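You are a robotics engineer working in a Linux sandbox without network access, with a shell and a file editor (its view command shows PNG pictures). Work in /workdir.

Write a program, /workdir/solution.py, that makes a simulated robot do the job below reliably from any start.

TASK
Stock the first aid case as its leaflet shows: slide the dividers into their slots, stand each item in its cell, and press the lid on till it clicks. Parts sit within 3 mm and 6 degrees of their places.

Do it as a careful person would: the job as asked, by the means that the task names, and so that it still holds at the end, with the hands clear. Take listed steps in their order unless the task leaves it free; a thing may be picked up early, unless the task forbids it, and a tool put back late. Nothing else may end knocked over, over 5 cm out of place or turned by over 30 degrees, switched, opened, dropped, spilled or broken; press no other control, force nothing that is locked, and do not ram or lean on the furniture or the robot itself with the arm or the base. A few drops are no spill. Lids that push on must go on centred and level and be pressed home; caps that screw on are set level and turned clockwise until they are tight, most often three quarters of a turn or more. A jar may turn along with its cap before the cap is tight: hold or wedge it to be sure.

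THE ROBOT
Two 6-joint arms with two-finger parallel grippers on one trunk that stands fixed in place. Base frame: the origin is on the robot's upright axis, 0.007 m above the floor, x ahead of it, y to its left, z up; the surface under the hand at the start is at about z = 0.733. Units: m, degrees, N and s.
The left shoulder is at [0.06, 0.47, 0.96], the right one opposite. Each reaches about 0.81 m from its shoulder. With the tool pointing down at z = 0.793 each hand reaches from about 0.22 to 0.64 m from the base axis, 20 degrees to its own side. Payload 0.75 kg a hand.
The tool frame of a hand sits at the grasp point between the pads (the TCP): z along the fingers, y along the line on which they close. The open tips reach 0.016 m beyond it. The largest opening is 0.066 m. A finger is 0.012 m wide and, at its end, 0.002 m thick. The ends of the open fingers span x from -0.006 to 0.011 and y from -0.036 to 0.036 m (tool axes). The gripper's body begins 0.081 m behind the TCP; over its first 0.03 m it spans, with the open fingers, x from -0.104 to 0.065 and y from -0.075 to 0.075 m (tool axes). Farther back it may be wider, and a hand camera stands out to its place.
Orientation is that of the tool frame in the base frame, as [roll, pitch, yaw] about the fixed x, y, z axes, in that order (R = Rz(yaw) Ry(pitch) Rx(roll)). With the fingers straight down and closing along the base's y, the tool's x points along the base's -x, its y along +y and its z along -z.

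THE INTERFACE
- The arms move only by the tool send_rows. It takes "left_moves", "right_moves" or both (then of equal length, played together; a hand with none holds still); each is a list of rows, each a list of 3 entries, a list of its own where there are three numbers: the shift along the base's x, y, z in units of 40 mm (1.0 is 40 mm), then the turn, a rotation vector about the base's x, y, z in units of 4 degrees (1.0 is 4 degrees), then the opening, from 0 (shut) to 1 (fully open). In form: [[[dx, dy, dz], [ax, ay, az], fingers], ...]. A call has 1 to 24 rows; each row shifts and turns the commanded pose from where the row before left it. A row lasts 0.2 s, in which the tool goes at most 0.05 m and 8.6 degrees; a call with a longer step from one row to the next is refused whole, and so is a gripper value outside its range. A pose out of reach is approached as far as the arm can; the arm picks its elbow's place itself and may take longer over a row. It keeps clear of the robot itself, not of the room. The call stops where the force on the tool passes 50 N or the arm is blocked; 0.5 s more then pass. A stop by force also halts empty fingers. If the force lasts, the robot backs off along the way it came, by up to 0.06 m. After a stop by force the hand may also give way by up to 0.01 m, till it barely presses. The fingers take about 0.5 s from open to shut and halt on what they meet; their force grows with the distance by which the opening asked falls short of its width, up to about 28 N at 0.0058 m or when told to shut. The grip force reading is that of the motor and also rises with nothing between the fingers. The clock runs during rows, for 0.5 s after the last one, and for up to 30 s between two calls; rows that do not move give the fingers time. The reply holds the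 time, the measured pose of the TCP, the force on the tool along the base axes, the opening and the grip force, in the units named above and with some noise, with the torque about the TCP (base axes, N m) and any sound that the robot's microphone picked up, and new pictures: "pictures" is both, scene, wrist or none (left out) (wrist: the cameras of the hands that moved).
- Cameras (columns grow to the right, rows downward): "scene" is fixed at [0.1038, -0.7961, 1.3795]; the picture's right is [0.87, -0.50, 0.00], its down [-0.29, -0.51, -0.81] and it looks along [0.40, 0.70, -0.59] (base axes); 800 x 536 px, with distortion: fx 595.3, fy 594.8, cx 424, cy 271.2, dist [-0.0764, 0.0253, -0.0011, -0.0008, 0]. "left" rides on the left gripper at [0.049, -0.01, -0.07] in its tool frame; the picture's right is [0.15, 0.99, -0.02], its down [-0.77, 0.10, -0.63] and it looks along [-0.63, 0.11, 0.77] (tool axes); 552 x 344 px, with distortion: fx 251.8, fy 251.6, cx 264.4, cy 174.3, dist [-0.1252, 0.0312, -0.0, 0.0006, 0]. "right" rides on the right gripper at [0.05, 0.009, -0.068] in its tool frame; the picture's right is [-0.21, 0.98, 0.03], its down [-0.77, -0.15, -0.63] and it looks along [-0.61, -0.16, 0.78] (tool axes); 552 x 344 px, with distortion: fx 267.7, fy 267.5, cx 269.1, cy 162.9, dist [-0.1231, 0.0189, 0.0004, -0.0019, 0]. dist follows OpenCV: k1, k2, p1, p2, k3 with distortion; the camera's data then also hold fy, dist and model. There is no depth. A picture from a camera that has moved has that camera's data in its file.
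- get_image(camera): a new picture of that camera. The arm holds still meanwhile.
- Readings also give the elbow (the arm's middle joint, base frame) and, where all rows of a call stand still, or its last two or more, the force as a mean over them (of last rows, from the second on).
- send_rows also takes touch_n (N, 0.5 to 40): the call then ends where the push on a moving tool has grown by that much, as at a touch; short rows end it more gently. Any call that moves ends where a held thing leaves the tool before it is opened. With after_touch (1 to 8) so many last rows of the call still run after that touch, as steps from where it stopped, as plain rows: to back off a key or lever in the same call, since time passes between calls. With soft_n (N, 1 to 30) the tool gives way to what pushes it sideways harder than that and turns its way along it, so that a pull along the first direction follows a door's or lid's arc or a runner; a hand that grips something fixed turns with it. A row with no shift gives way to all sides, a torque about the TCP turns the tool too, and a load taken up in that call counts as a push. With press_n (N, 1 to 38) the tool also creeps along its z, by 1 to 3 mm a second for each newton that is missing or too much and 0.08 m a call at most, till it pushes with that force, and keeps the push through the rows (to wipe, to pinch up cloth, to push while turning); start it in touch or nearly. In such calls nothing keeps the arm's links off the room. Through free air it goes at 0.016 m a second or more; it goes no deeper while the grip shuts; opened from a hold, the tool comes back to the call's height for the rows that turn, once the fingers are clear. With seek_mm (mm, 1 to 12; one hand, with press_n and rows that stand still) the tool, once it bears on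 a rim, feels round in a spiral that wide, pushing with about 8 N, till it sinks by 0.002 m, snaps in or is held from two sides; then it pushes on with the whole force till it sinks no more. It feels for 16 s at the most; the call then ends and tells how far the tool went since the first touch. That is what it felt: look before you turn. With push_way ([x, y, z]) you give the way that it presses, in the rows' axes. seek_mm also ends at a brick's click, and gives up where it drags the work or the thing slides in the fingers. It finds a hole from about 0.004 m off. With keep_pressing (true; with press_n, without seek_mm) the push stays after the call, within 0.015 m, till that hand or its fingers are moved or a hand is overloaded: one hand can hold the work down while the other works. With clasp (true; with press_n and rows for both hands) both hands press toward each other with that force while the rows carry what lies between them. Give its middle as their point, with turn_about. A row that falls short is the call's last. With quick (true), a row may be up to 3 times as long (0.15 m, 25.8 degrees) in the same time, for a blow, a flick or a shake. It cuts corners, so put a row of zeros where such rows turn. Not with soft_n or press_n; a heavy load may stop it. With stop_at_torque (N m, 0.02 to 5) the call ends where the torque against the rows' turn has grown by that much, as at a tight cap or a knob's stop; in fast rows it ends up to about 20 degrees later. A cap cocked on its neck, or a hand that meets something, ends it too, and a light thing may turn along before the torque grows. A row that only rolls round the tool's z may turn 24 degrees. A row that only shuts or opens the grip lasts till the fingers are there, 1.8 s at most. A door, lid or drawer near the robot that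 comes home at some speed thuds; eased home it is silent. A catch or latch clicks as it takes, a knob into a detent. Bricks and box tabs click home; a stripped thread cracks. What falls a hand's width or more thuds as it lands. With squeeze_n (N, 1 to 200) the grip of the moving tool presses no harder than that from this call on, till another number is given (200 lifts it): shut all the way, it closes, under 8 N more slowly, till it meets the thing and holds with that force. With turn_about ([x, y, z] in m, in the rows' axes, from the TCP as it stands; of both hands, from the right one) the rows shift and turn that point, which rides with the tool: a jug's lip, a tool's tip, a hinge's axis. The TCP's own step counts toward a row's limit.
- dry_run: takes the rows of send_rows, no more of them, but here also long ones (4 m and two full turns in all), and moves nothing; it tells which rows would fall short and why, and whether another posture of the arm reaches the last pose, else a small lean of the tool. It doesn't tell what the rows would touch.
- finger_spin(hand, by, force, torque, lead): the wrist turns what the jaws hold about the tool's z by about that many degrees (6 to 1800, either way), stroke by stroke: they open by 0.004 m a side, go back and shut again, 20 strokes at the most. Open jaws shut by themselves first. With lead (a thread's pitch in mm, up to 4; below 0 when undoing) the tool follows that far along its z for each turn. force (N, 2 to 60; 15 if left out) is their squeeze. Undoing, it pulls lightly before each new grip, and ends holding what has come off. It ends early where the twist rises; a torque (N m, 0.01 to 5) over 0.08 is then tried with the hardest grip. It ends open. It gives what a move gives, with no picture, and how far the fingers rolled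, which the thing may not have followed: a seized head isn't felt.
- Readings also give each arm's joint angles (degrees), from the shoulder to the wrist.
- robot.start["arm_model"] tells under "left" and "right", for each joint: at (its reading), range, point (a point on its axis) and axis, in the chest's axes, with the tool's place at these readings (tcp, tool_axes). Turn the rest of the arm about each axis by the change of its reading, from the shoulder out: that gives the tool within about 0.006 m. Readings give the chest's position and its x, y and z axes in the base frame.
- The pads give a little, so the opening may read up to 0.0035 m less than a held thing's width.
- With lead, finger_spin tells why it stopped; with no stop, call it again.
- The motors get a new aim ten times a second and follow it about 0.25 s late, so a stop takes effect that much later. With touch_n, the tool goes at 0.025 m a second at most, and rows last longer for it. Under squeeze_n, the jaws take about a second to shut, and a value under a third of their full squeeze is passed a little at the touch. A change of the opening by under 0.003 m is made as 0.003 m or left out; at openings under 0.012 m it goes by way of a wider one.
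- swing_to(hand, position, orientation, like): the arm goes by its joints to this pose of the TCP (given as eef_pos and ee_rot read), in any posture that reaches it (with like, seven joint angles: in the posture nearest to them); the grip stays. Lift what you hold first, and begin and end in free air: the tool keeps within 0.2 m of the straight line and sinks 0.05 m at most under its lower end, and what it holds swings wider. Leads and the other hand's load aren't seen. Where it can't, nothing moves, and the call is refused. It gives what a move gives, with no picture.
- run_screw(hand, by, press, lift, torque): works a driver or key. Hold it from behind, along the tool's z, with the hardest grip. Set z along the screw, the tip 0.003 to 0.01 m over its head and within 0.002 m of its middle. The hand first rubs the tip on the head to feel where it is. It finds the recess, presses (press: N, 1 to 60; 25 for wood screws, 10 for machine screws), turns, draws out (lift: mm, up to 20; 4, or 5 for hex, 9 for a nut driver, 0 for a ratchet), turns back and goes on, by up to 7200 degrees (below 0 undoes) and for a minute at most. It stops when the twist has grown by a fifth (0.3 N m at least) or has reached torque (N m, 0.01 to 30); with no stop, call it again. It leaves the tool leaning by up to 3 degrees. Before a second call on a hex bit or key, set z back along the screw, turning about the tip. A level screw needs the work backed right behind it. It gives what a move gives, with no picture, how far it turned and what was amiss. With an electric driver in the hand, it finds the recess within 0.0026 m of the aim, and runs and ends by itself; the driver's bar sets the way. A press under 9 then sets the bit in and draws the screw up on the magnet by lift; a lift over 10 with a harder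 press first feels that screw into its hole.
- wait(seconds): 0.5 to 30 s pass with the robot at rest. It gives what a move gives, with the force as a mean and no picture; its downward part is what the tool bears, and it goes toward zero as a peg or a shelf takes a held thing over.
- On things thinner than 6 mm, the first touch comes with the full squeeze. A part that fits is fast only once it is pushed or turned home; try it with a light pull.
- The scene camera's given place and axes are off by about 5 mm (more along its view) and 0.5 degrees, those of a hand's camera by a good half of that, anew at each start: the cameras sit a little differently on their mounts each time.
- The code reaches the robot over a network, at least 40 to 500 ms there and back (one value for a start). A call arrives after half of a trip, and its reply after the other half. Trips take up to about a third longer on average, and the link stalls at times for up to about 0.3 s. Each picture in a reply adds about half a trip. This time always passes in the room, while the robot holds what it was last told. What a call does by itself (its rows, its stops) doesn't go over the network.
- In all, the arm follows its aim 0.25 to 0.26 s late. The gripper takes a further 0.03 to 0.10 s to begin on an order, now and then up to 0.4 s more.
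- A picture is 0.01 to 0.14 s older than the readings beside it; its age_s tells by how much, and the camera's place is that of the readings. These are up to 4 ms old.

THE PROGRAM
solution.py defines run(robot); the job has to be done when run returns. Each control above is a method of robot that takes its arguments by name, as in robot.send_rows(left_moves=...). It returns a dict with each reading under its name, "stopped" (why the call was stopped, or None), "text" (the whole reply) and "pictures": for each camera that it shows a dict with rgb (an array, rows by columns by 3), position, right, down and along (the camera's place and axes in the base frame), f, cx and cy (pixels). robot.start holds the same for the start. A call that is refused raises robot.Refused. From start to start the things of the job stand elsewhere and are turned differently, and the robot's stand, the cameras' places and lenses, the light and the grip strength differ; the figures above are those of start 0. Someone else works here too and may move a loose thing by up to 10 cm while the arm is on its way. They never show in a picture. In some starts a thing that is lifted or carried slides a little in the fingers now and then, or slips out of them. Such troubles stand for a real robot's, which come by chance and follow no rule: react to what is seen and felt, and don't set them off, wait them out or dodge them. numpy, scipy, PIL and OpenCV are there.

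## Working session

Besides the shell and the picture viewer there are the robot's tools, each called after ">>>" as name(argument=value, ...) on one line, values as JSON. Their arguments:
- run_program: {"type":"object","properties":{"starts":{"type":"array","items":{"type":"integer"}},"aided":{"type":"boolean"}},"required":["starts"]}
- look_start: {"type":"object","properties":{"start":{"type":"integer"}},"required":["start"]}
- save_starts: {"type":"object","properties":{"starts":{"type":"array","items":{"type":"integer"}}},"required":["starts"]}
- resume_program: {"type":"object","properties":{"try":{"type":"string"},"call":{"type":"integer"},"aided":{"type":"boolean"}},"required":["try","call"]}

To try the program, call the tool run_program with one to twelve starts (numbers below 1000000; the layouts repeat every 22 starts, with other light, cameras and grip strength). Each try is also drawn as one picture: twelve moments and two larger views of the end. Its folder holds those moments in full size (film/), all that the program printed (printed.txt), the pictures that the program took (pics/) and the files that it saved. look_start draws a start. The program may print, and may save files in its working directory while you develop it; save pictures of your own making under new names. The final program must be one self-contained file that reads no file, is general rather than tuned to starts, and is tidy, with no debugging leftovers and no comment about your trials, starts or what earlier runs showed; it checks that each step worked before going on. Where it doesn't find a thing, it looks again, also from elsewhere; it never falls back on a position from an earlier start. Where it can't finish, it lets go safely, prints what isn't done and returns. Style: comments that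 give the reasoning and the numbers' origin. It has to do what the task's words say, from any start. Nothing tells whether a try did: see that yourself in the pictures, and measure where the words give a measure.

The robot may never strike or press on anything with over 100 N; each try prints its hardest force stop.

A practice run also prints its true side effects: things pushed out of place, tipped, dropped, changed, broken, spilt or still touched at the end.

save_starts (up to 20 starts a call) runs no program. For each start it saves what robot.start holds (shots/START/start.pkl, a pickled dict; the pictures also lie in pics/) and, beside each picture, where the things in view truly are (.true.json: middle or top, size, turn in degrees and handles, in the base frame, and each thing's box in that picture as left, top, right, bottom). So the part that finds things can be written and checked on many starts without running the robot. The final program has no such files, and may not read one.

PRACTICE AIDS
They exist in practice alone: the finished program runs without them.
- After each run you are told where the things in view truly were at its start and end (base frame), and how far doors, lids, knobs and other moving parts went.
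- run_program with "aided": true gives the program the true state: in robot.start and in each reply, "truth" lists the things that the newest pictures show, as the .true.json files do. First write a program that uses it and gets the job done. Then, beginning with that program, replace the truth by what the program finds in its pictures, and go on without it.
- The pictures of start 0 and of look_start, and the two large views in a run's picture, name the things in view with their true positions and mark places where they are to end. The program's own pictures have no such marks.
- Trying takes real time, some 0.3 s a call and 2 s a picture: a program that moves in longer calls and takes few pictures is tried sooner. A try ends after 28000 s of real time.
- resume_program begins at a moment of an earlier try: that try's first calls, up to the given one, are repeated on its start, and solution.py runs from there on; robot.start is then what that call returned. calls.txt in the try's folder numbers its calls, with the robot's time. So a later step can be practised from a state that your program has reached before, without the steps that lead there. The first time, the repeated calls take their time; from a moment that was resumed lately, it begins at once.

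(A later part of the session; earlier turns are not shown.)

```bash
cd /workdir && cp final_v3.py solution.py; python3 sm.py 062 | grep -v "LISTED\|SHORT" | cut -c1-150
```

```text
== 062_start327
  308 SEAT cold spray can [-2.3 0. -0.5 -0.1 0.1 0. ] s0.83 c0.95 | cold spra l c3.0 L30
  318 in hand [1.2 -0.6 -4.3 -0.7 5.1 -0.2 | alcohol w l c4.9 L40
  332 SEAT alcohol wipe box [3.3 -0.6 0.1 0.1 -0.6 0.2] s0.91 c0.97 | alcohol w l c4.9 L40
  334 UNSEATED alcohol wipe box | alcohol w l c4.9 L40
  359 in hand [1.3 0.5 -7. -0. -0.9 -0.2 | eye wash  l c0.5 L0
  435 SET DOWN (331.5 -110.5 733.2 y-60.0 t0.0) | iodine bo l c5.0 L20
  476 in hand [-0. 4.6 0.3 3. 0. 0.1 | lid r c2.4 L11
  497 FINAL | 
== 062_start328
  266 SEAT elastic bandage [-1. 2.7 -0.3 0.4 0.4 -1.3] s0.66 c0.89 | elastic b l c1.0 L5
  293 UNSEATED exam glove box | exam glov l c0.9 L0
  335 MISHAP the cotton ball jar is not where it was | cotton ba l c0.5 L0
  337 SEARCH ['cotton ball jar'] [368.3 348.7 861.9] | cotton ba l c0.5 L0
  507 FINAL ela[0.8,3.0] | 
== 062_start329
  311 fit before s0.08 c1.00 n152 | cotton ba l c0.4 L0
  311 MISHAP the cotton ball jar is not where it was | cotton ba l c0.4 L0
  311 SEARCH ['cotton ball jar'] [302.3 548.2 860. ] | cotton ba l c0.4 L0
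  480 FINAL | 
== 062_start330
  268 SEAT elastic bandage [-1.9 2. -0.8 -0.6 1.5 -6.9] s0.60 c0.90 | elastic b l c3.6 L35
  302 fit held s0.48 c0.94 n121 | iodine bo l c0.8 L10
  362 in hand [-2.5 1.2 0.5 0.5 7.8 0.7 | alcohol w l c3.6 L35
  367 in hand [9.6 -0.5 -0.5 -0.1 -9.6 -0.3 | alcohol w l c3.6 L35
  367 SHIFTED | alcohol w l c3.6 L35
  375 in hand [9.5 -0.6 -0.3 -0.2 -9.9 -0.5 | alcohol w l c3.6 L35
  375 SHIFTED | alcohol w l c3.6 L35
  390 SEAT alcohol wipe box [3.1 -2.4 0.3 -0.1 -1. -0. ] s0.81 c0.89 | alcohol w l c3.6 L35
  392 UNSEATED alcohol wipe box | alcohol w l c3.6 L35
  513 FINAL ela[-2.0,0.4] iod[0.7,-2.0] | 
== 062_start331
  194 fit before s0.47 c0.68 n57 | divider r c2.0 L25
  196 fit before s0.34 c0.74 n201 | divider r c2.0 L25
  196 MISHAP the divider is not where it was | divider r c2.0 L25
  198 SEARCH ['divider'] [445.8 -129.8 853.2] | divider r c2.0 L25
  202 fit before s0.49 c0.93 n117 | divider r c3.1 L25
  204 fit before s0.44 c0.97 n153 | divider r c3.1 L25
  214 MISHAP the fingers missed the divider | divider r c3.1 L25
  216 SEARCH ['divider'] [356.9 -380.1 824. ] | divider r c3.1 L25
  263 fit before s0.35 c0.52 n162 | divider l c7.5 L20
  263 MISHAP the divider is not where it was | divider l c7.5 L20
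  265 SEARCH ['divider'] [439.9 -112.1 887.2] | divider l c7.5 L20
  274 fit before s0.35 c0.97 n188 | divider l c1.1 L15
  274 MISHAP the divider is not where it was | divider l c1.1 L15
  276 SEARCH ['divider'] [301.2 91.6 853.5] | divider l c1.1 L15
  289 MISHAP the fingers missed the divider | divider r c17.3 L80
  291 SEARCH ['divider'] [448.8 -136.6 816.9] | divider r c17.3 L80
  294 MISHAP no grip takes the divider to its place | divider r c17.3 L80
  294 SEARCH ['divider'] [445. -218.3 929.6] | divider r c17.3 L80
  297 MISHAP no grip takes the divider to its place | divider r c17.3 L80
  297 SEARCH ['divider'] [429.9 -299.4 929.5] | divider r c17.3 L80
  302 fit before s0.29 c0.40 n152 | divider r c16.4 L85
  302 MISHAP the divider is not where it was | divider r c16.4 L85
  304 SEARCH ['divider'] [450.5 -110.7 892.4] | divider r c16.4 L85
  317 MISHAP the fingers missed the divider | divider r c2.2 L30
  319 SEARCH ['divider'] [353.4 -338.9 825. ] | divider r c2.2 L30
  322 MISHAP no grip takes the divider to its place | divider r c2.2 L30
  322 SEARCH ['divider'] [325.4 -415.4 928.9] | divider r c2.2 L30
  327 fit before s0.48 c0.39 n79 | divider r c5.5 L40
  327 MISHAP the divider is not where it was | divider r c5.5 L40
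  327 SEARCH ['divider'] [303.5 -253.3 877.4] | divider r c5.5 L40
  334 LAG 11 [1.6 0.2 13.5 0.5 -0.6 0.1] [49.3 81.9 10. -20.7 110.5 -45.8] | divider r c11.8 L50
  335 MISHAP the fingers met something at the divider | divider r c11.8 L50
  339 FINAL cas[-22.8,-190.4,-17.8]t75 cas[-18.2,-204.8,-17.8]t77 eye[-70.2,189.9,-1.9] bur[-163.3,396.5,-1.8] ban[-10.9,290.9,-2.0]y-45 gau[-100.1,34
== 062_start332
  421 fit before s0.11 c0.03 n131 | burn gel  l c0.9 L5
  421 MISHAP the burn gel jar is not where it was | burn gel  l c0.9 L5
  423 SEARCH ['burn gel jar'] [328.5 521.9 873.4] | burn gel  l c0.9 L5
  487 SEAT eye wash bottle [-0.4 2.8 0. 0.7 -0.4 0.1] s0.66 c0.56 | gauze pad l c1.9 L16
  526 FINAL ela[-0.2,1.8] | 
== 062_start333
  97 SEAT divider [0.8 1.6 -1.6 -0.4 1.3 -0.8] s0.45 c0.44 | divider r c0.4 L5
  368 fit before s0.23 c0.14 n171 | eye wash  l c1.8 L20
  368 MISHAP the eye wash bottle is not where it was | eye wash  l c1.8 L20
  370 SEARCH ['eye wash bottle'] [440.5 296.1 878.4] | eye wash  l c1.8 L20
  433 UNSEATED bandage strip box | bandage s l c0.8 L5
  495 FINAL cas[0.8,-2.7,20.2]t12 | 
```

```bash
cd /workdir && ls && wc -l src/*.py
```

```text
__pycache__
ana6.py
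ana7.py
ana8.py
ana9.py
build.sh
cal
cal0.pkl
cal10.pkl
cal16.pkl
cam.py
col.pkl
data.py
dev.py
dev_v3.py
dev_view.py
e059.txt
e1.py
e2.py
e3.py
e4.py
e5
e5.py
ed.py
endcheck.py
ev.py
exp1.py
exp2.py
exp_b.py
exp_cal.py
exp_pinch.py
exp_survey.py
final_v2.py
final_v3.py
fing.py
fingers.pkl
fitcase.py
fitfinger.py
force.txt
fr.py
glare.pkl
jt.py
kin.py
lg.sh
lidviews.pkl
m.jpg
method.txt
mont.py
mounts.pkl
old_chain.py
oval.pkl
oval2.pkl
pics
place.pkl
plot.py
probe.py
rel.py
replay.py
resume.txt
runs
shots
sm.py
solution.py
src
src_v2
src_v3
src_v4
start0
stop_at.txt
t.py
t_adj.py
t_after.py
t_b2.py
t_b3.py
t_b4.py
t_b5.py
t_band.py
t_best.py
t_budget.py
t_case.py
t_col.py
t_col2.py
t_div.py
t_dt2.py
t_dt3.py
t_dtilt.py
t_face.py
t_feel.py
t_fing.py
t_gap.py
t_glare.py
t_hand.py
t_hand2.py
t_hand3.py
t_items.py
t_jolt.py
t_k.py
t_l.py
t_leaf.py
t_leaf2.py
t_leaf3.py
t_leaf4.py
t_lever.py
t_lid.py
t_lid2.py
t_lid3.py
t_lid4.py
t_lidshift.py
t_map.py
t_map2.py
t_one.py
t_order.py
t_oval.py
t_oval2.py
t_oval3.py
t_oval4.py
t_place.py
t_plan.py
t_plan2.py
t_press.py
t_roll.py
t_roll2.py
t_roll3.py
t_round.py
t_round2.py
t_shape.py
t_shape2.py
t_short.py
t_snap.py
t_state.py
t_station.py
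t_tray.py
t_tray2.py
t_tray3.py
t_wide.py
t_z.py
tail_dev.py
tidy.py
tk.py
tq.py
tr.py
v
   244 src/10_geom.py
   181 src/15_models.py
   320 src/20_vision.py
   328 src/30_arm.py
    85 src/40_case.py
    45 src/42_leaflet.py
   197 src/45_plan.py
   258 src/50_bench.py
   518 src/60_job.py
  2176 total
```

```bash
cd /workdir && cat src/60_job.py
```

```text
# ----------------------------------------------------------------------------
# The job
# ----------------------------------------------------------------------------

# By how much a held part may be off, about the fingers' ends, if it has stayed as gripped and if it hasn't.
UNMOVED = np.array([0.7, 0.4, 0.7, 0.6, 0.8, 0.8]) * spread(MM, DEG)
SLID = np.array([3, 0.4, 3, 2, 4, 1.5]) * spread(MM, DEG)
IN_SEAT = np.diag([3 * MM, 3 * MM, 0.7 * MM, 1 * DEG, 1 * DEG, 3 * DEG])
BULGE = np.array([0.65 * MM, 0, 0])     # by which the soft roll squeezes out to the fingers' thicker side
TOLERANCE = 3 * MM


def sits(fit, seat, allowed):
    """Whether the part is seen so near its seat, and a degree inside the six that the task allows."""
    x, y, z = fit.thing.middle - seat.middle
    turn = wrap(yaw_of(fit.thing.frame), np.pi) if len(seat.turns) == 2 else 0
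    return (fit.confirmed and np.linalg.norm([x, y, max(z, 0)]) < allowed      # nothing sinks into the floor
            and np.hypot(tilt_of(fit.thing.frame), turn) < 5 * DEG)


def is_near(thing, goal):
    """Whether this is an item that stands in the goal's cell, turned as it is to be."""
    return thing.kind in ITEMS and np.abs(carry(goal - thing.frame, thing.corners)).max() < 12 * MM


class Job(Bench):
    def __init__(self, robot):
        super().__init__(robot)
        self.tries = collections.Counter()      # for each seat
        self.stations = {}                      # where the case was left for each arm's stage of the work
        self.taken_from = None                  # the poses of part and tool at the last grip

    def bring_case(self):
        """Slides the case to where the next stage is easy: the dividers, or the items and the lid."""
        seats = [seat for seat in self.empty_seats if seat.kind is DIVIDER] or self.empty_seats
        tasks = [(self.left if seat.kind in ITEMS else self.right, seat) for seat in seats]
        last = self.stations.get(seats[0].kind is DIVIDER)
        if last is not None and np.abs(carry(last, FOOT) - carry(self.case.frame, FOOT)).max() < 0.02:
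            return
        # A touch on their tray topples the dividers, so it is given a wider berth.
        berth = self.trays[0].at(pose((0, 7 * MM * (seats[0].kind is DIVIDER), 0)) @ self.trays[0].frame)
        obstacles = Terrain(0, [*self.trays, berth, *self.leaflet, *filter(self.is_outside, self.loose)])
        for _ in range(5):
            station = plan_station(self.case, tasks, obstacles, self.borders)
            way = [] if station is None else plan_slide(self.case.frame, station, obstacles)
            if way: note('station', brief(station), 'room', obstacles.room(np.array([self.case.frame, *way]), FOOT) / MM)  #DEV
            terrain = self.terrain(without=self.case)
            while way and np.isinf((move := plan_haul(self.free_arms, self.case, way, terrain)).cost):
                del way[-2:]
            if not way:
                break
            self.slide_case(move, way)
            self.find_case()
            note('   now', brief(self.case.frame))  #DEV
        self.stations[seats[0].kind is DIVIDER] = self.case.frame

    def slide_case(self, move, way):
        """The case twists in the fingers and the arm trails, so each leg starts from a new sighting."""
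        arm, grip = move.arm, inverse(self.case.frame) @ move.origin @ move.grip
        note('slide', arm.side, brief(self.case.frame), brief(way[-1]), 'grip', grip[:3, 3] / MM, 'cost %.1f' % move.cost)  #DEV
        arm.opening = move.opening
        self.travel(arm, raised(self.case.frame @ grip, 0.05), pictures='wrist', squeeze_n=CASE.squeeze)
        calibration = copy.deepcopy(self.tracker.estimate)      # views from so near would only spoil it
        seen = self.sight_case(arm.view())
        if seen is None:
            return
        tool = seen @ grip
        arm.move(raised(tool, 0.025), pace=0.012)
        if arm.feel(tool):
            arm.grip(CASE.squeeze)
            note('   gap', arm.gap)  #DEV
            for goal in way + way[-1:]:
                tool = goal @ inverse(raised(self.case.frame, goal[2, 3] - self.tracker.table)) @ tool
                if arm.gap < 2 * MM or not arm.chain.reaches(tool):
                    break
                moved = arm.move(tool, pace=0.008, free=False, stride=5 * MM, pictures='wrist')
                self.tracker.doubt(4 * MM, 3 * DEG, arm.tool @ inverse(grip))
                if self.sight_case(arm.view()) is None or not moved or arm.miss(tool).max() > 0.015:
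                    break
                grip = inverse(self.case.frame) @ arm.tool
                note('   leg', mmdeg(step_to(goal, self.case.frame))[[0, 1, 5]], mmdeg(step_to(tool, arm.tool)))  #DEV
            arm.relax()
            arm.release()
        self.tracker.estimate = calibration
        self.tracker.doubt(0.01, 5 * DEG, self.case.frame)
        arm.move(raised(arm.tool, 0.045), pace=0.015)

    def direct_move(self, seat):
        """The move that brings the handiest part of its kind to the seat; None if there is no such part."""
        def plan(thing):
            goals = self.case.frame @ seat.frame @ seat.turns
            nearest = min(goals, key=lambda goal: np.linalg.norm(goal - thing.frame))
            planner, goal = (plan_shift, nearest) if is_near(thing, nearest) else (plan_move, goals[0])
            return planner(self.arms, thing, goal, self.terrain(thing))

        return min((plan(thing) for thing in self.loose if thing.kind is seat.kind),
                   key=lambda move: move.cost, default=None)

    def next_seat(self):
        """The first empty one; but an item that is hemmed in on the table waits till others have made room."""
        def blocked(seat):
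            move = self.direct_move(seat)
            return move and np.isinf(move.cost) and self.is_outside(move.thing)

        seats = list(itertools.takewhile(lambda seat: seat.kind in ITEMS, self.empty_seats))
        if not seats or len(self.free_arms) < 2:
            return self.empty_seats[0]
        return next(itertools.filterfalse(blocked, seats), min(seats, key=lambda seat: self.tries[seat]))

    def choose(self, seat):
        """The next move toward the seat, by way of a stop on the table if the part needs a new grip."""
        goal, move = self.case.frame @ seat.frame, self.direct_move(seat)
        if move is None:
            raise Stuck(f'the {seat.name} is not to be found')
        if move.cost > 13:      # more than two easy moves would cost
            others = self.hiders(move.thing)
            places = itertools.islice(free_places(self.tracker.table, self.trays, others, self.borders), 8)
            stops = [upright(*place, yaw * DEG) @ rest
                     for place in places for yaw in range(0, 360, 45) for rest in move.thing.rests]
            room = Terrain(0, others).room(np.reshape(stops, (-1, 4, 4)), skin_of(move.thing.solids, 10 * MM))
            move = plan_move(self.arms, move.thing, goal, self.terrain(move.thing), np.array(stops)[room > 8 * MM])
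        if np.isinf(move.cost):
            self.loose.remove(move.thing)
            raise Mishap(f'no grip takes the {seat.name} to its place')
        return move

    def sight_loose(self, thing, view, near=False):
        """The part as this view has it. A dent has no sure size, so it tells less than the table or the case.

        A jolted divider leans in its holder by 12 degrees. From `near` it shows edge on, which hides its tilt.
        """
        tilting = 0.3 if near else 1
        freedom = NUDGED * [1, 1, not thing.dented, tilting, tilting, 1]
        leans = (0, -12, 12) if thing.kind is DIVIDER and not near else (0,)
        guesses = [thing.at(thing.frame @ pose(turn=(0, lean * DEG, 0))) for lean in leans]
        fit = max((best_fit(guess, [view], self.hiders(), freedom) for guess in guesses), key=lambda fit: fit.merit)
        show('before', fit)  #DEV
        note('   shift', mmdeg(step_to(thing.frame, fit.thing.frame)))  #DEV
        if not fit.confirmed:
            raise Mishap(f'the {thing.name} is not where it was')
        if not thing.dented or self.is_outside(thing):
            return fit.thing
        in_case = inverse(self.case.frame) @ thing.frame
        self.sight_case(view)
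        return thing.at(self.case.frame @ in_case)

    def take(self, move, lift=0.04):
        """Picks the part up, after a look at it past the fingers and another from just above it."""
        arm, thing = move.arm, move.thing
        grip, tool = inverse(thing.frame) @ move.origin @ move.grip, move.origin @ move.grip
        note('take', thing.name, arm.side, brief(move.origin), 'cost %.1f' % (move.cost - 3), 'tip', carry(move.grip, TIP) / MM, 'axis', move.grip[:3, 2] * 100)  #DEV
        rise = carry(thing.frame, thing.corners)[:, 2].max() - carry(tool, TIP)[2] + 8 * MM
        arm.opening = OPEN
        aside = np.sign(arm.mount[1, 3]) * (OPEN - move.opening) / 2
        terrain, skin = self.terrain(), arm.skin(OPEN)
        peeks = [raised(tool @ pose((30 * MM, aside, -back * MM)), up * MM)
                 for up in range(0, 100, 10) for back in (60, 90)]
        peek = next((peek for peek in peeks if terrain.clearance(peek, skin)[0] > 0.01), peeks[-1])
        self.travel(arm, peek, pictures='wrist', squeeze_n=CASE.squeeze)
        self.loose.remove(thing)
        thing = self.sight_loose(thing, arm.view())
        tool, arm.opening = thing.frame @ grip, move.opening
        arm.move(raised(tool, max(rise + 16 * MM, arm.tool[2, 3] - tool[2, 3])), pace=0.02)
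        arm.move(raised(tool, rise), pace=0.012, pictures='wrist')
        tool = self.sight_loose(thing, arm.view(), near=True).frame @ grip
        arm.settle(raised(tool, rise), 2 * MM, 4 * MM)
        if not arm.feel(tool):
            raise Mishap(f'the fingers met something at the {thing.name}')
        arm.settle(tool, 2 * MM)
        # A divider that is pushed, snatched or lifted briskly jolts its tray, and the others fall.
        delicate = thing.kind is DIVIDER
        if delicate:
            arm.centre(tool, 0.45 * MM)
        self.gripped.add(thing.kind)
        for squeeze in [5] * delicate + [thing.squeeze]:
            arm.grip(squeeze)
        note('   gap %.1f' % (arm.gap / MM), arm.reply[arm.side + '_gripper_force'])  #DEV
        if not 0.4 * move.width < arm.gap < move.width + 6 * MM:
            raise Mishap(f'the fingers missed the {thing.name}')
        self.taken_from, arm.clamp = (tool @ inverse(move.grip), tool), arm.gap
        shift = (inverse(arm.tool) @ tool)[:3, 3] * [1, 0, 1] + BULGE * thing.soft      # the fingers centre it
        arm.held = thing.kind.squeezed.at(pose(shift) @ inverse(move.grip))
        arm.bear(thing.weight)
        if delicate:
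            arm.move(raised(arm.tool, 0.014), pace=0.004, stride=2 * MM)
        arm.move(raised(tool, lift), pace=0.3 * lift, free=thing.kind is not LID)
        if thing.kind is LID:
            arm.draw_in()

    def sight_held(self, view):
        """Measures how the part sits in the fingers, where it may have slid down or swung.

        One view leaves some doubt, so a greater change is believed only if it fits clearly better.
        """
        arm, axes, hiders = view.arm, view.tool[:3, :3], self.hiders()
        if arm.held.soft:       # its dent varies more than its place does
            return
        guess = arm.held.at(view.tool @ arm.held.frame)
        freedom = linalg.block_diag(axes, axes)
        freedom[:3, 3:] = np.cross(axes.T, guess.place - carry(view.tool, TIP)).T
        fits = [(Fit(guess, [view], hiders, freedom * UNMOVED, (4, 3, 2)), 0.1 * (guess.kind in ITEMS)),
                (best_fit(guess, [view], hiders, freedom * SLID), 0)]
        if guess.kind is LID and arm.gap < arm.clamp:       # gripped askew, its handle may have rolled
            bar = pose((0, 0, 80 * MM))
            for roll in np.arange(-12, 13, 2) * DEG:
                frame = guess.frame @ bar @ pose(turn=(roll, 0, 0)) @ inverse(bar)
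                fit = best_fit(guess.at(frame), [view], hiders, freedom * SLID)
                fits.append((fit, fit.support - fits[1][0].support - 0.06))
        if max(fit.support for fit, _ in fits[1:]) < 0.6:
            frames = [raised(guess.frame, -drop * MM) for drop in (8, 16, 24, 32)]
            frames += [view.tool @ pose(TIP + (0, 0, z * MM), (0, turn * DEG, 0)) @ pose(-TIP) @ arm.held.frame
                       for turn in range(-30, 31, 10) for z in (0, 8)]
            fits += [(best_fit(guess.at(frame), [view], hiders, 1.5 * freedom * SLID), -0.1) for frame in frames]
        fit = max(fits, key=lambda entry: entry[0].merit + entry[1])[0]
        show('held', fit)  #DEV
        note('   in hand', mmdeg(step_to(np.eye(4), inverse(guess.frame) @ fit.thing.frame)))  #DEV
        if fit.confirmed:
            arm.held = arm.held.at(inverse(view.tool) @ fit.thing.frame)

    def vantage(self, arm, tool):
        """A pose near this one, turned alike, from which much of the case shows past the hand and its load."""
        steps = np.linspace(-1, 1, 7) * (0.09 + arm.held.size[1] * 0.6)
        shifts = np.array(list(itertools.product(steps, steps, (0.012, 0.05))))
        tools = np.array([pose(shift) @ tool for shift in shifts])
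        usable = (arm.chain.slack(tools) > 0) & (self.terrain().clearance(tools, arm.skin(arm.gap)) > 0.01)
        costs = np.sum((shifts / 0.15) ** 2, 1) + strain(arm, 2 * arm.held.weight, tools)
        view, best = copy.copy(arm.last_view), (np.inf, raised(tool, 0.012))
        view.gap = arm.gap
        for cost, tool in sorted(zip(costs[usable], tools[usable]), key=lambda entry: entry[0]):
            if cost + 0.2 < best[0]:
                view.refresh(tool)
                outline = Outline(view, self.case, [*self.hiders(self.case), arm.held.sign.at(tool @ arm.held.frame)])
                best = min(best, (cost + 150 / (outline.count + 1), tool), key=lambda entry: entry[0])
        return best[1]

    def hover(self, arm, seat, target):
        """Brings the held part to the target over its seat, and returns the case's pose as seen from there."""
        for number in range(4):
            self.travel(arm, self.vantage(arm, self.case.frame @ target @ inverse(arm.held.frame)), pictures='wrist')
            self.sight_held(arm.view())
            case = self.sight_case(arm.last_view)
            if case is None and number % 2 == 0:        # the other hand has a free view
                self.find_case()
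                self.bring_case()
                continue
            case = self.case.frame if case is None else case
            if not self.has_room(arm, raised(case @ seat @ inverse(arm.held.frame), 8 * MM)):
                break
            self.travel(arm, case @ target @ inverse(arm.held.frame), pace=0.02, pictures='wrist')
            if (case := self.sight_both(arm.view(), case)) is not None:
                return case
        raise Mishap(f'the {arm.held.name} cannot be put in as it is held')

    def sight_both(self, view, case):
        """Refines the case's pose by what little shows of it; None if it or the held part has shifted."""
        arm, before = view.arm, view.arm.held
        self.sight_held(view)
        part = arm.held.sign.at(view.tool @ arm.held.frame)
        fit = best_fit(CASE.at(case), [view], [*self.tracker.contents(case), part], 0.3 * JOLTED)
        show('near', fit)  #DEV
        compare(part, fit.thing.frame)  #DEV
        if np.linalg.norm(arm.held.middle - before.middle) > 4 * MM or fit.support < 0.35 and fit.count > 60:
            note('SHIFTED')  #DEV
            arm.held = before
            return None
        return fit.thing.frame if fit.support > 0.5 and fit.count > 40 else case

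    def slide_in(self, arm, seat):
        """A divider has 0.6 mm of play lengthwise and no lead-in, which is less than the arm errs.

        So it goes in by one corner, is drawn against that end of the slot, and is then set level.
        """
        def tilted(end, angle, inward, upward):
            corner = np.array([0, end * DIVIDER.size[1] / 2, 0])
            shift = np.array([0, end * (0.65 - inward), RIM - FLOOR + upward]) * MM
            return seat @ pose(corner + shift, (-end * angle * DEG, 0, 0)) @ pose(-corner)

        def ease(end):
            """The corner on the camera's side goes first, unless the other is easier to reach."""
            slack = arm.chain.slack(self.case.frame @ tilted(end, 8, 0, 0) @ inverse(arm.held.frame))
            return min(slack, 0), end * arm.held.frame[0, 1]

        def sunk():
            return RIM * MM - carry(inverse(case) @ arm.tool @ arm.held.frame, DIVIDER.corners)[:, 2].min()

        for inward in (2.7, 4, 1.5, 2.7, 5):
            end = max((1, -1), key=ease)
            case = self.hover(arm, seat, tilted(end, 8, inward, 9))
            tools = [case @ tilted(end, *step) @ inverse(arm.held.frame) for step in (
                (8, inward, 4), (8, inward, -9), (7, inward - 4, -12), (0, inward - 4.5, -16), (0, 0, -31))]
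            arm.move(tools[0], pace=0.01)
            arm.settle(tools[0], 1.5 * MM, 4 * MM)
            arm.move(tools[1], pace=0.006, free=False)
            note('   corner %.1f' % (sunk() / MM), mmdeg(step_to(tools[1], arm.tool)))  #DEV
            if sunk() > 3 * MM:
                arm.move(*tools[2:4], pace=0.004, free=False)
                note('   half %.1f' % (sunk() / MM), mmdeg(step_to(tools[3], arm.tool)))  #DEV
                if sunk() > 9 * MM:
                    arm.move(tools[4], pace=0.008, free=False)
                    note('   down %.1f' % (sunk() / MM), mmdeg(step_to(tools[4], arm.tool)))  #DEV
                    return
            arm.move(raised(arm.tool, sunk() + 15 * MM), pace=0.008, free=False)
        raise Mishap('the divider does not go into its slot')

    @staticmethod
    def lower(arm, frame):
        """Whether the held item gets right to the floor; a bottle that falls by only 2 mm rocks out of place."""
        down = raised(frame @ inverse(arm.held.frame), -2 * MM)
        arm.move(raised(down, 9 * MM), down, pace=0.006, free=False)
        note('      lower', mmdeg(step_to(down, arm.tool)))  #DEV
        arm.settle(down, 0.9 * MM, 3 * MM, free=False)
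        return arm.miss(down)[1] < 9 * MM

    def stand_in(self, arm, seat):
        """Lowers the item in stages from above its neighbours, with a last look when it is in its cell.

        A thin box swings in the fingers at a touch, so in an end cell it keeps off the divider's tab.
        """
        outward = 3 * np.sign(seat[0, 3]) * (abs(seat[0, 3]) > (UNITS / 2 - 0.75) * PITCH * MM)
        for _ in range(3):
            case = self.hover(arm, seat, raised(seat, 80 * MM))
            high, over, past, inside = (case @ pose(np.multiply(step, MM)) @ seat @ inverse(arm.held.frame)
                                        for step in ((outward, 0, 76), (outward, 0, 54), (0, 0, 35), (0, 0, 15)))
            arm.move(high, pace=0.012)
            if arm.feel(over):
                arm.settle(over, 1.4 * MM, 4 * MM)
                if arm.feel(past) and arm.feel(inside, pictures='wrist'):
                    if (case := self.sight_both(arm.view(), case)) is not None and self.lower(arm, case @ seat):
                        return
            arm.move(raised(past, 55 * MM), pace=0.012, free=False)
        raise Mishap(f'the {arm.held.name} does not go into its cell')

    def shift(self, move):
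        """Betters an item's place without lifting it out of its cell, so that it can neither catch nor fall."""
        self.take(move, lift=9 * MM)
        self.lower(move.arm, self.taken_from[0] @ inverse(move.origin) @ move.goal)

    def put_on(self, arm, seat):
        """The lid fits as closely, so it is hooked over one corner, drawn against it and set level.

        That corner goes down by half of the 9 mm from the rim to the flange, lest it catch outside the flange.
        It is the one nearest the shoulder, which then only has to sink; so far out it may be too weak to lift.
        """
        def tilted(share, outward, upward):
            corner, shift = np.array([0.128 * x, 0.067 * y, 0]), np.array([outward * x, outward * y, upward]) * MM
            return seat @ pose(corner + shift, share * DEG * np.array([-3 * y, 1.6 * x, 0])) @ pose(-corner)

        x, y, _ = np.sign(carry(inverse(self.case.frame @ seat), arm.chain.shoulder))
        arm.heard = ''
        for outward, height in ((2.2, 4), (3.5, 4), (1.2, 2), (2.2, 5.5)):
            case = self.hover(arm, seat, tilted(1, 0, 60))
            high, round_items, over, hooked, *rest = (case @ tilted(*step) @ inverse(arm.held.frame) for step in (
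                (1, 0, 55), (1, 0, 32), (1, outward, 14), (1, outward, height),
                (1, -2, height - 1), (0, -1.5, -1), (0, 0, -4)))
            arm.move(high, pace=0.012)
            if arm.feel(round_items) and arm.feel(over):
                arm.settle(over, 1.5 * MM, 2 * MM)
                arm.feel(hooked, pace=0.005)
                arm.settle(hooked, 1.5 * MM, 2.5 * MM, free=False)
                for tool in rest:
                    note('   lid', mmdeg(step_to(np.eye(4), inverse(case @ seat) @ arm.tool @ arm.held.frame)), arm.force)  #DEV
                    arm.feel(tool, pace=0.005)
                note('   lid', mmdeg(step_to(np.eye(4), inverse(case @ seat) @ arm.tool @ arm.held.frame)), arm.force)  #DEV
                if np.all(arm.miss(rest[-1]) < (6 * MM, 11 * MM)):      # its edge is past the rim
                    arm.press((12, 22, 29, 34, 38, 41, 44), until=lambda: arm.clicked)
            if arm.clicked:
                return
            note('LID FAILED')  #DEV
            arm.move(high, pace=0.008, free=False)
            self.check_items()
        raise Mishap('the lid does not click home')

    def set_down(self, arm, frame):
        """Puts the held part down at this pose on the table."""
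        note('SET DOWN', brief(frame))  #DEV
        tool = frame @ inverse(arm.held.frame)
        self.travel(arm, raised(tool, 0.04))
        for height in (0.015, -0.001):
            arm.feel(raised(tool, height), pace=0.006)
        self.loose.append(self.let_go(arm).at(frame))

    @staticmethod
    def let_go(arm):
        part = arm.held
        arm.release()
        arm.move(raised(arm.tool, 0.04), pace=0.01)
        return part

    def inspect(self, arm, seats, distance, leeway=0.0):
        """Checks in two or three views that the parts sit well. Those that don't are loose again.

        The views err by up to a millimetre, and the lid's snap can shift an item by as much. So at first much
        less is allowed than the task does; but a slot holds its divider, and a dented roll is hard to better.
        """
        def passes(seat):
            if seat.kind in ITEMS and self.tries[seat] <= FORCE * seat.soft and not leeway: return False  #DEV
            allowed = (1.5 + 0.25 * self.tries[seat] + 0.5 * (seat.kind is DIVIDER) + 0.3 * seat.soft) * MM + leeway
            return len(views) > 1 and sits(fits[seat], seat, min(allowed, TOLERANCE) - 0.3 * MM * (3 - len(views)))

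        views, fits = [], {}
        place = carry(self.case.frame, np.mean([seat.middle for seat in seats], 0))
        for view in self.looks(arm, place, distance, ((25, 30, -30), (15, -45, 15), (35, 0, 30))):
            if (case := self.sight_case(view)) is None:
                self.find_case()
                continue
            view.refresh(inverse(case) @ view.tool)
            views.append(view)
            for seat in seats:
                others = [CASE.at(np.eye(4)), *(part for other, part in self.seated.items() if other is not seat)]
                close = Fit(self.seated[seat], views, others, IN_SEAT, (2, 2))      # print can't lead this astray
                fits[seat] = max(close, best_fit(self.seated[seat], views, others, IN_SEAT), key=lambda fit: fit.merit)
                show('after', fits[seat])  #DEV
                note('   SEAT', seat.name, mmdeg(np.r_[fits[seat].thing.middle - seat.middle, step_to(self.seated[seat].frame, fits[seat].thing.frame)[3:]]), 's%.2f c%.2f' % (fits[seat].support, fits[seat].colouring))  #DEV
                compare(fits[seat].thing.at(case @ fits[seat].thing.frame), case)  #DEV
            seats = list(itertools.filterfalse(passes, seats))
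            if not seats:
                return
        for seat in filter(fits.get, seats):
            if (fit := fits[seat]).confirmed or fit.quality < 0.2:
                note('UNSEATED', seat.name)  #DEV
                del self.seated[seat]
            if fit.confirmed:
                self.loose.append(fit.thing.at(self.case.frame @ fit.thing.frame))
                if sits(fit, seat, TOLERANCE) and np.isinf(self.direct_move(seat).cost):    # it will do, and must
                    self.loose.pop()
                    self.seated[seat] = fit.thing

    def check_items(self):
        """Makes sure that none has been pushed aside since it was put in."""
        items = [seat for seat in self.seats if seat.kind in ITEMS]
        self.inspect(self.free_arms[0], items, 0.28, leeway=0.3 * MM)
        if not all(seat in self.seated for seat in items):
            raise Mishap(f'the {self.empty_seats[0].name} has shifted in its cell')

    def stock(self, seat):
        """Moves one part to the seat or toward it."""
        self.free_hands()
        self.search(self.at_work[0].tool[:3, 3])
        self.unseen = []
        self.bring_case()
        if seat.kind is LID:
            self.check_items()
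        move = self.choose(seat)
        target = inverse(self.case.frame) @ move.goal
        move.arm.tried += [move.origin @ move.grip, move.goal @ move.grip]
        if is_near(move.thing.at(move.origin), move.goal):
            self.shift(move)
        else:
            self.take(move)
            if not move.last:
                self.set_down(move.arm, move.goal)
                return
            {DIVIDER: self.slide_in, LID: self.put_on}.get(seat.kind, self.stand_in)(move.arm, target)
        self.seated[seat] = self.let_go(move.arm).at(target)
        move.arm.tried = []
        if seat.kind is not LID:
            self.inspect(move.arm, [seat], 0.2)

    def put_back(self, arm):
        """Where it was taken. If it has swung too far for that, the hand goes back as it came."""
        frame, tool = self.taken_from
        if not self.has_room(arm, raised(frame, 8 * MM) @ inverse(arm.held.frame)):
            feet = [carry(stand, arm.held.corners)[:, 2].min() for stand in (frame, tool @ arm.held.frame)]
            frame = raised(tool, max(0, feet[0] - feet[1])) @ arm.held.frame
        self.set_down(arm, frame)

    def free_hands(self):
        """Puts back what a hand holds, and lifts the fingers clear."""
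        for arm in self.arms:
            if arm.held:
                self.put_back(arm)
            elif arm.tool[2, 3] < self.tracker.table + 0.11:
                self.let_go(arm)

    def work(self):
        if self.seats: self.survey = bool  #DEV
        if not any(attempt(self.survey) for _ in range(3)):
            raise Stuck('the things on the table cannot be made out')
        while self.empty_seats:
            checkpoint(self)  #DEV
            seat = self.next_seat()
            self.tries[seat] += 1
            if self.tries[seat] > 10:
                raise Stuck(f'the {seat.name} would not go into its place')
            if self.tries[seat] == 1:
                self.left.tried, self.right.tried = [], []
            if self.tries[seat] % 3 == 0:       # another place for the case may help
                self.stations.clear()
            attempt(self.stock, seat)


def attempt(step, *arguments):
    """Whether the step gets through without a mishap."""
    try:
        step(*arguments)
    except Mishap as mishap:
        note('MISHAP', mishap)  #DEV
        print(f'Trying again, as {mishap}.')
        return False
    return True


def run(robot):
    job = Job(robot)
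    job = restore(job, robot)  #DEV
    try:
        job.work()
        print('The case is stocked and its lid has clicked home.')
    except Stuck as trouble:
        left = ', '.join(seat.name for seat in job.empty_seats) or 'everything'
        print(f'Not done, as {trouble}. Still to be put in place: {left}.')
        with contextlib.suppress(Stuck):
            job.free_hands()
    for arm in list(job.at_work):
        with contextlib.suppress(Stuck):
            job.park(arm)
```

```bash
cd /workdir && cat lg.sh; cat sm.py; ls runs/062_start333 | head -30; ./lg.sh runs/062_start333 70 112 200
```

```text
#!/bin/sh
# lg.sh FOLDER from to
awk -v a=$2 -v b=$3 '$1>=a && $1<=b' /workdir/runs/$1/log.txt | grep -v "TEXT stops so far" | tr -s ' ' | cut -c1-${4:-130}
"""sm.py RUN [-v]: anomalies in tries' logs"""
import sys, re, glob, math, numpy as np
verbose = '-v' in sys.argv
for pat in (a for a in sys.argv[1:] if a != '-v'):
  for f in sorted(glob.glob(f'/workdir/runs/{pat}*/log.txt'), key=lambda f: int(f.split('start')[1].split('/')[0])):
    print('==', f.split('/')[-2]); what = prev = ''
    for l in open(f):
        w = l.split(); t = re.sub(r'\s+', ' ', l.strip()).replace('[ ', '[')
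        if len(w) < 2: continue
        k = w[1]; odd = False
        if k == 'take':
            m = re.match(r'(\d+) take (.*) (left|right) .* cost (\S+) .*axis \[(.*)\]', t)
            what = '%s %s c%s L%.0f' % (m[2][:9], m[3][0], m[4], math.degrees(math.acos(min(1, -float(m[5].split()[2]) / 100))))
        elif k == 'fit' and w[2] in ('before', 'held'): odd = float(w[-3][1:]) < .5; t = ' '.join(w[:3] + w[-3:])
        elif k == 'in' and w[2] == 'hand':
            v = np.abs(np.array(t[t.index('[') + 1:t.index(']')].split(), float)); odd = v[:3].max() > 4 or v[3:].max() > 5; t = t[:t.index(']')]
        elif k == 'shift': v = np.abs(np.array(t[t.index('[') + 1:t.index(']')].split(), float)); odd = v[:2].max() > 7
        elif k == 'corner': odd = float(w[2]) < 3
        elif k == 'half': odd = float(w[2]) < 9
        elif k == 'SEAT':
            v = np.abs(np.array(t[t.index('[') + 1:t.index(']')].split(), float)); odd = np.linalg.norm(v[:3]) > 2.3 and w[2] != prev; prev = w[2] if odd else prev
        elif k == 'surprise': odd = float(w[2]) > 6; t = ' '.join(w[:3])
        else: odd = k.isupper() and k != 'CHECKPOINT' or k == 'missing' and w[2] != '[]' or 'Error' in l
        if k == 'TEXT' and w[2] in ('taken', 'heard:') and w[-1] != 'thud' or k == 'fit' and w[2] == 'held' and 'elastic' in what and float(w[-3][1:]) > .38: odd = False
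        if k == 'FINAL': what = ''
        if odd: print('  %s | %s' % (t[:150], what))
calls.txt
d003_001_case.jpg
d004_002_case.jpg
d005_003_case.jpg
d006_004_case.jpg
d007_005_case.jpg
d008_006_case.jpg
d010_007_case.jpg
d011_008_case.jpg
d012_009_case.jpg
d013_010_case.jpg
d014_011_case.jpg
d015_012_case.jpg
d017_013_panel.jpg
d018_014_panel.jpg
d022_015_all.jpg
d022_016_all.jpg
d022_017_all.jpg
d022_018_all.jpg
d027_019_all.jpg
d027_020_all.jpg
d027_021_all.jpg
d027_022_all.jpg
d030_023_case.jpg
d035_024_case.jpg
d036_025_case.jpg
d037_026_case.jpg
d038_027_case.jpg
d039_028_case.jpg
d040_029_case.jpgawk: fatal: cannot open file `/workdir/runs/runs/062_start333/log.txt' for reading: No such file or directory
```

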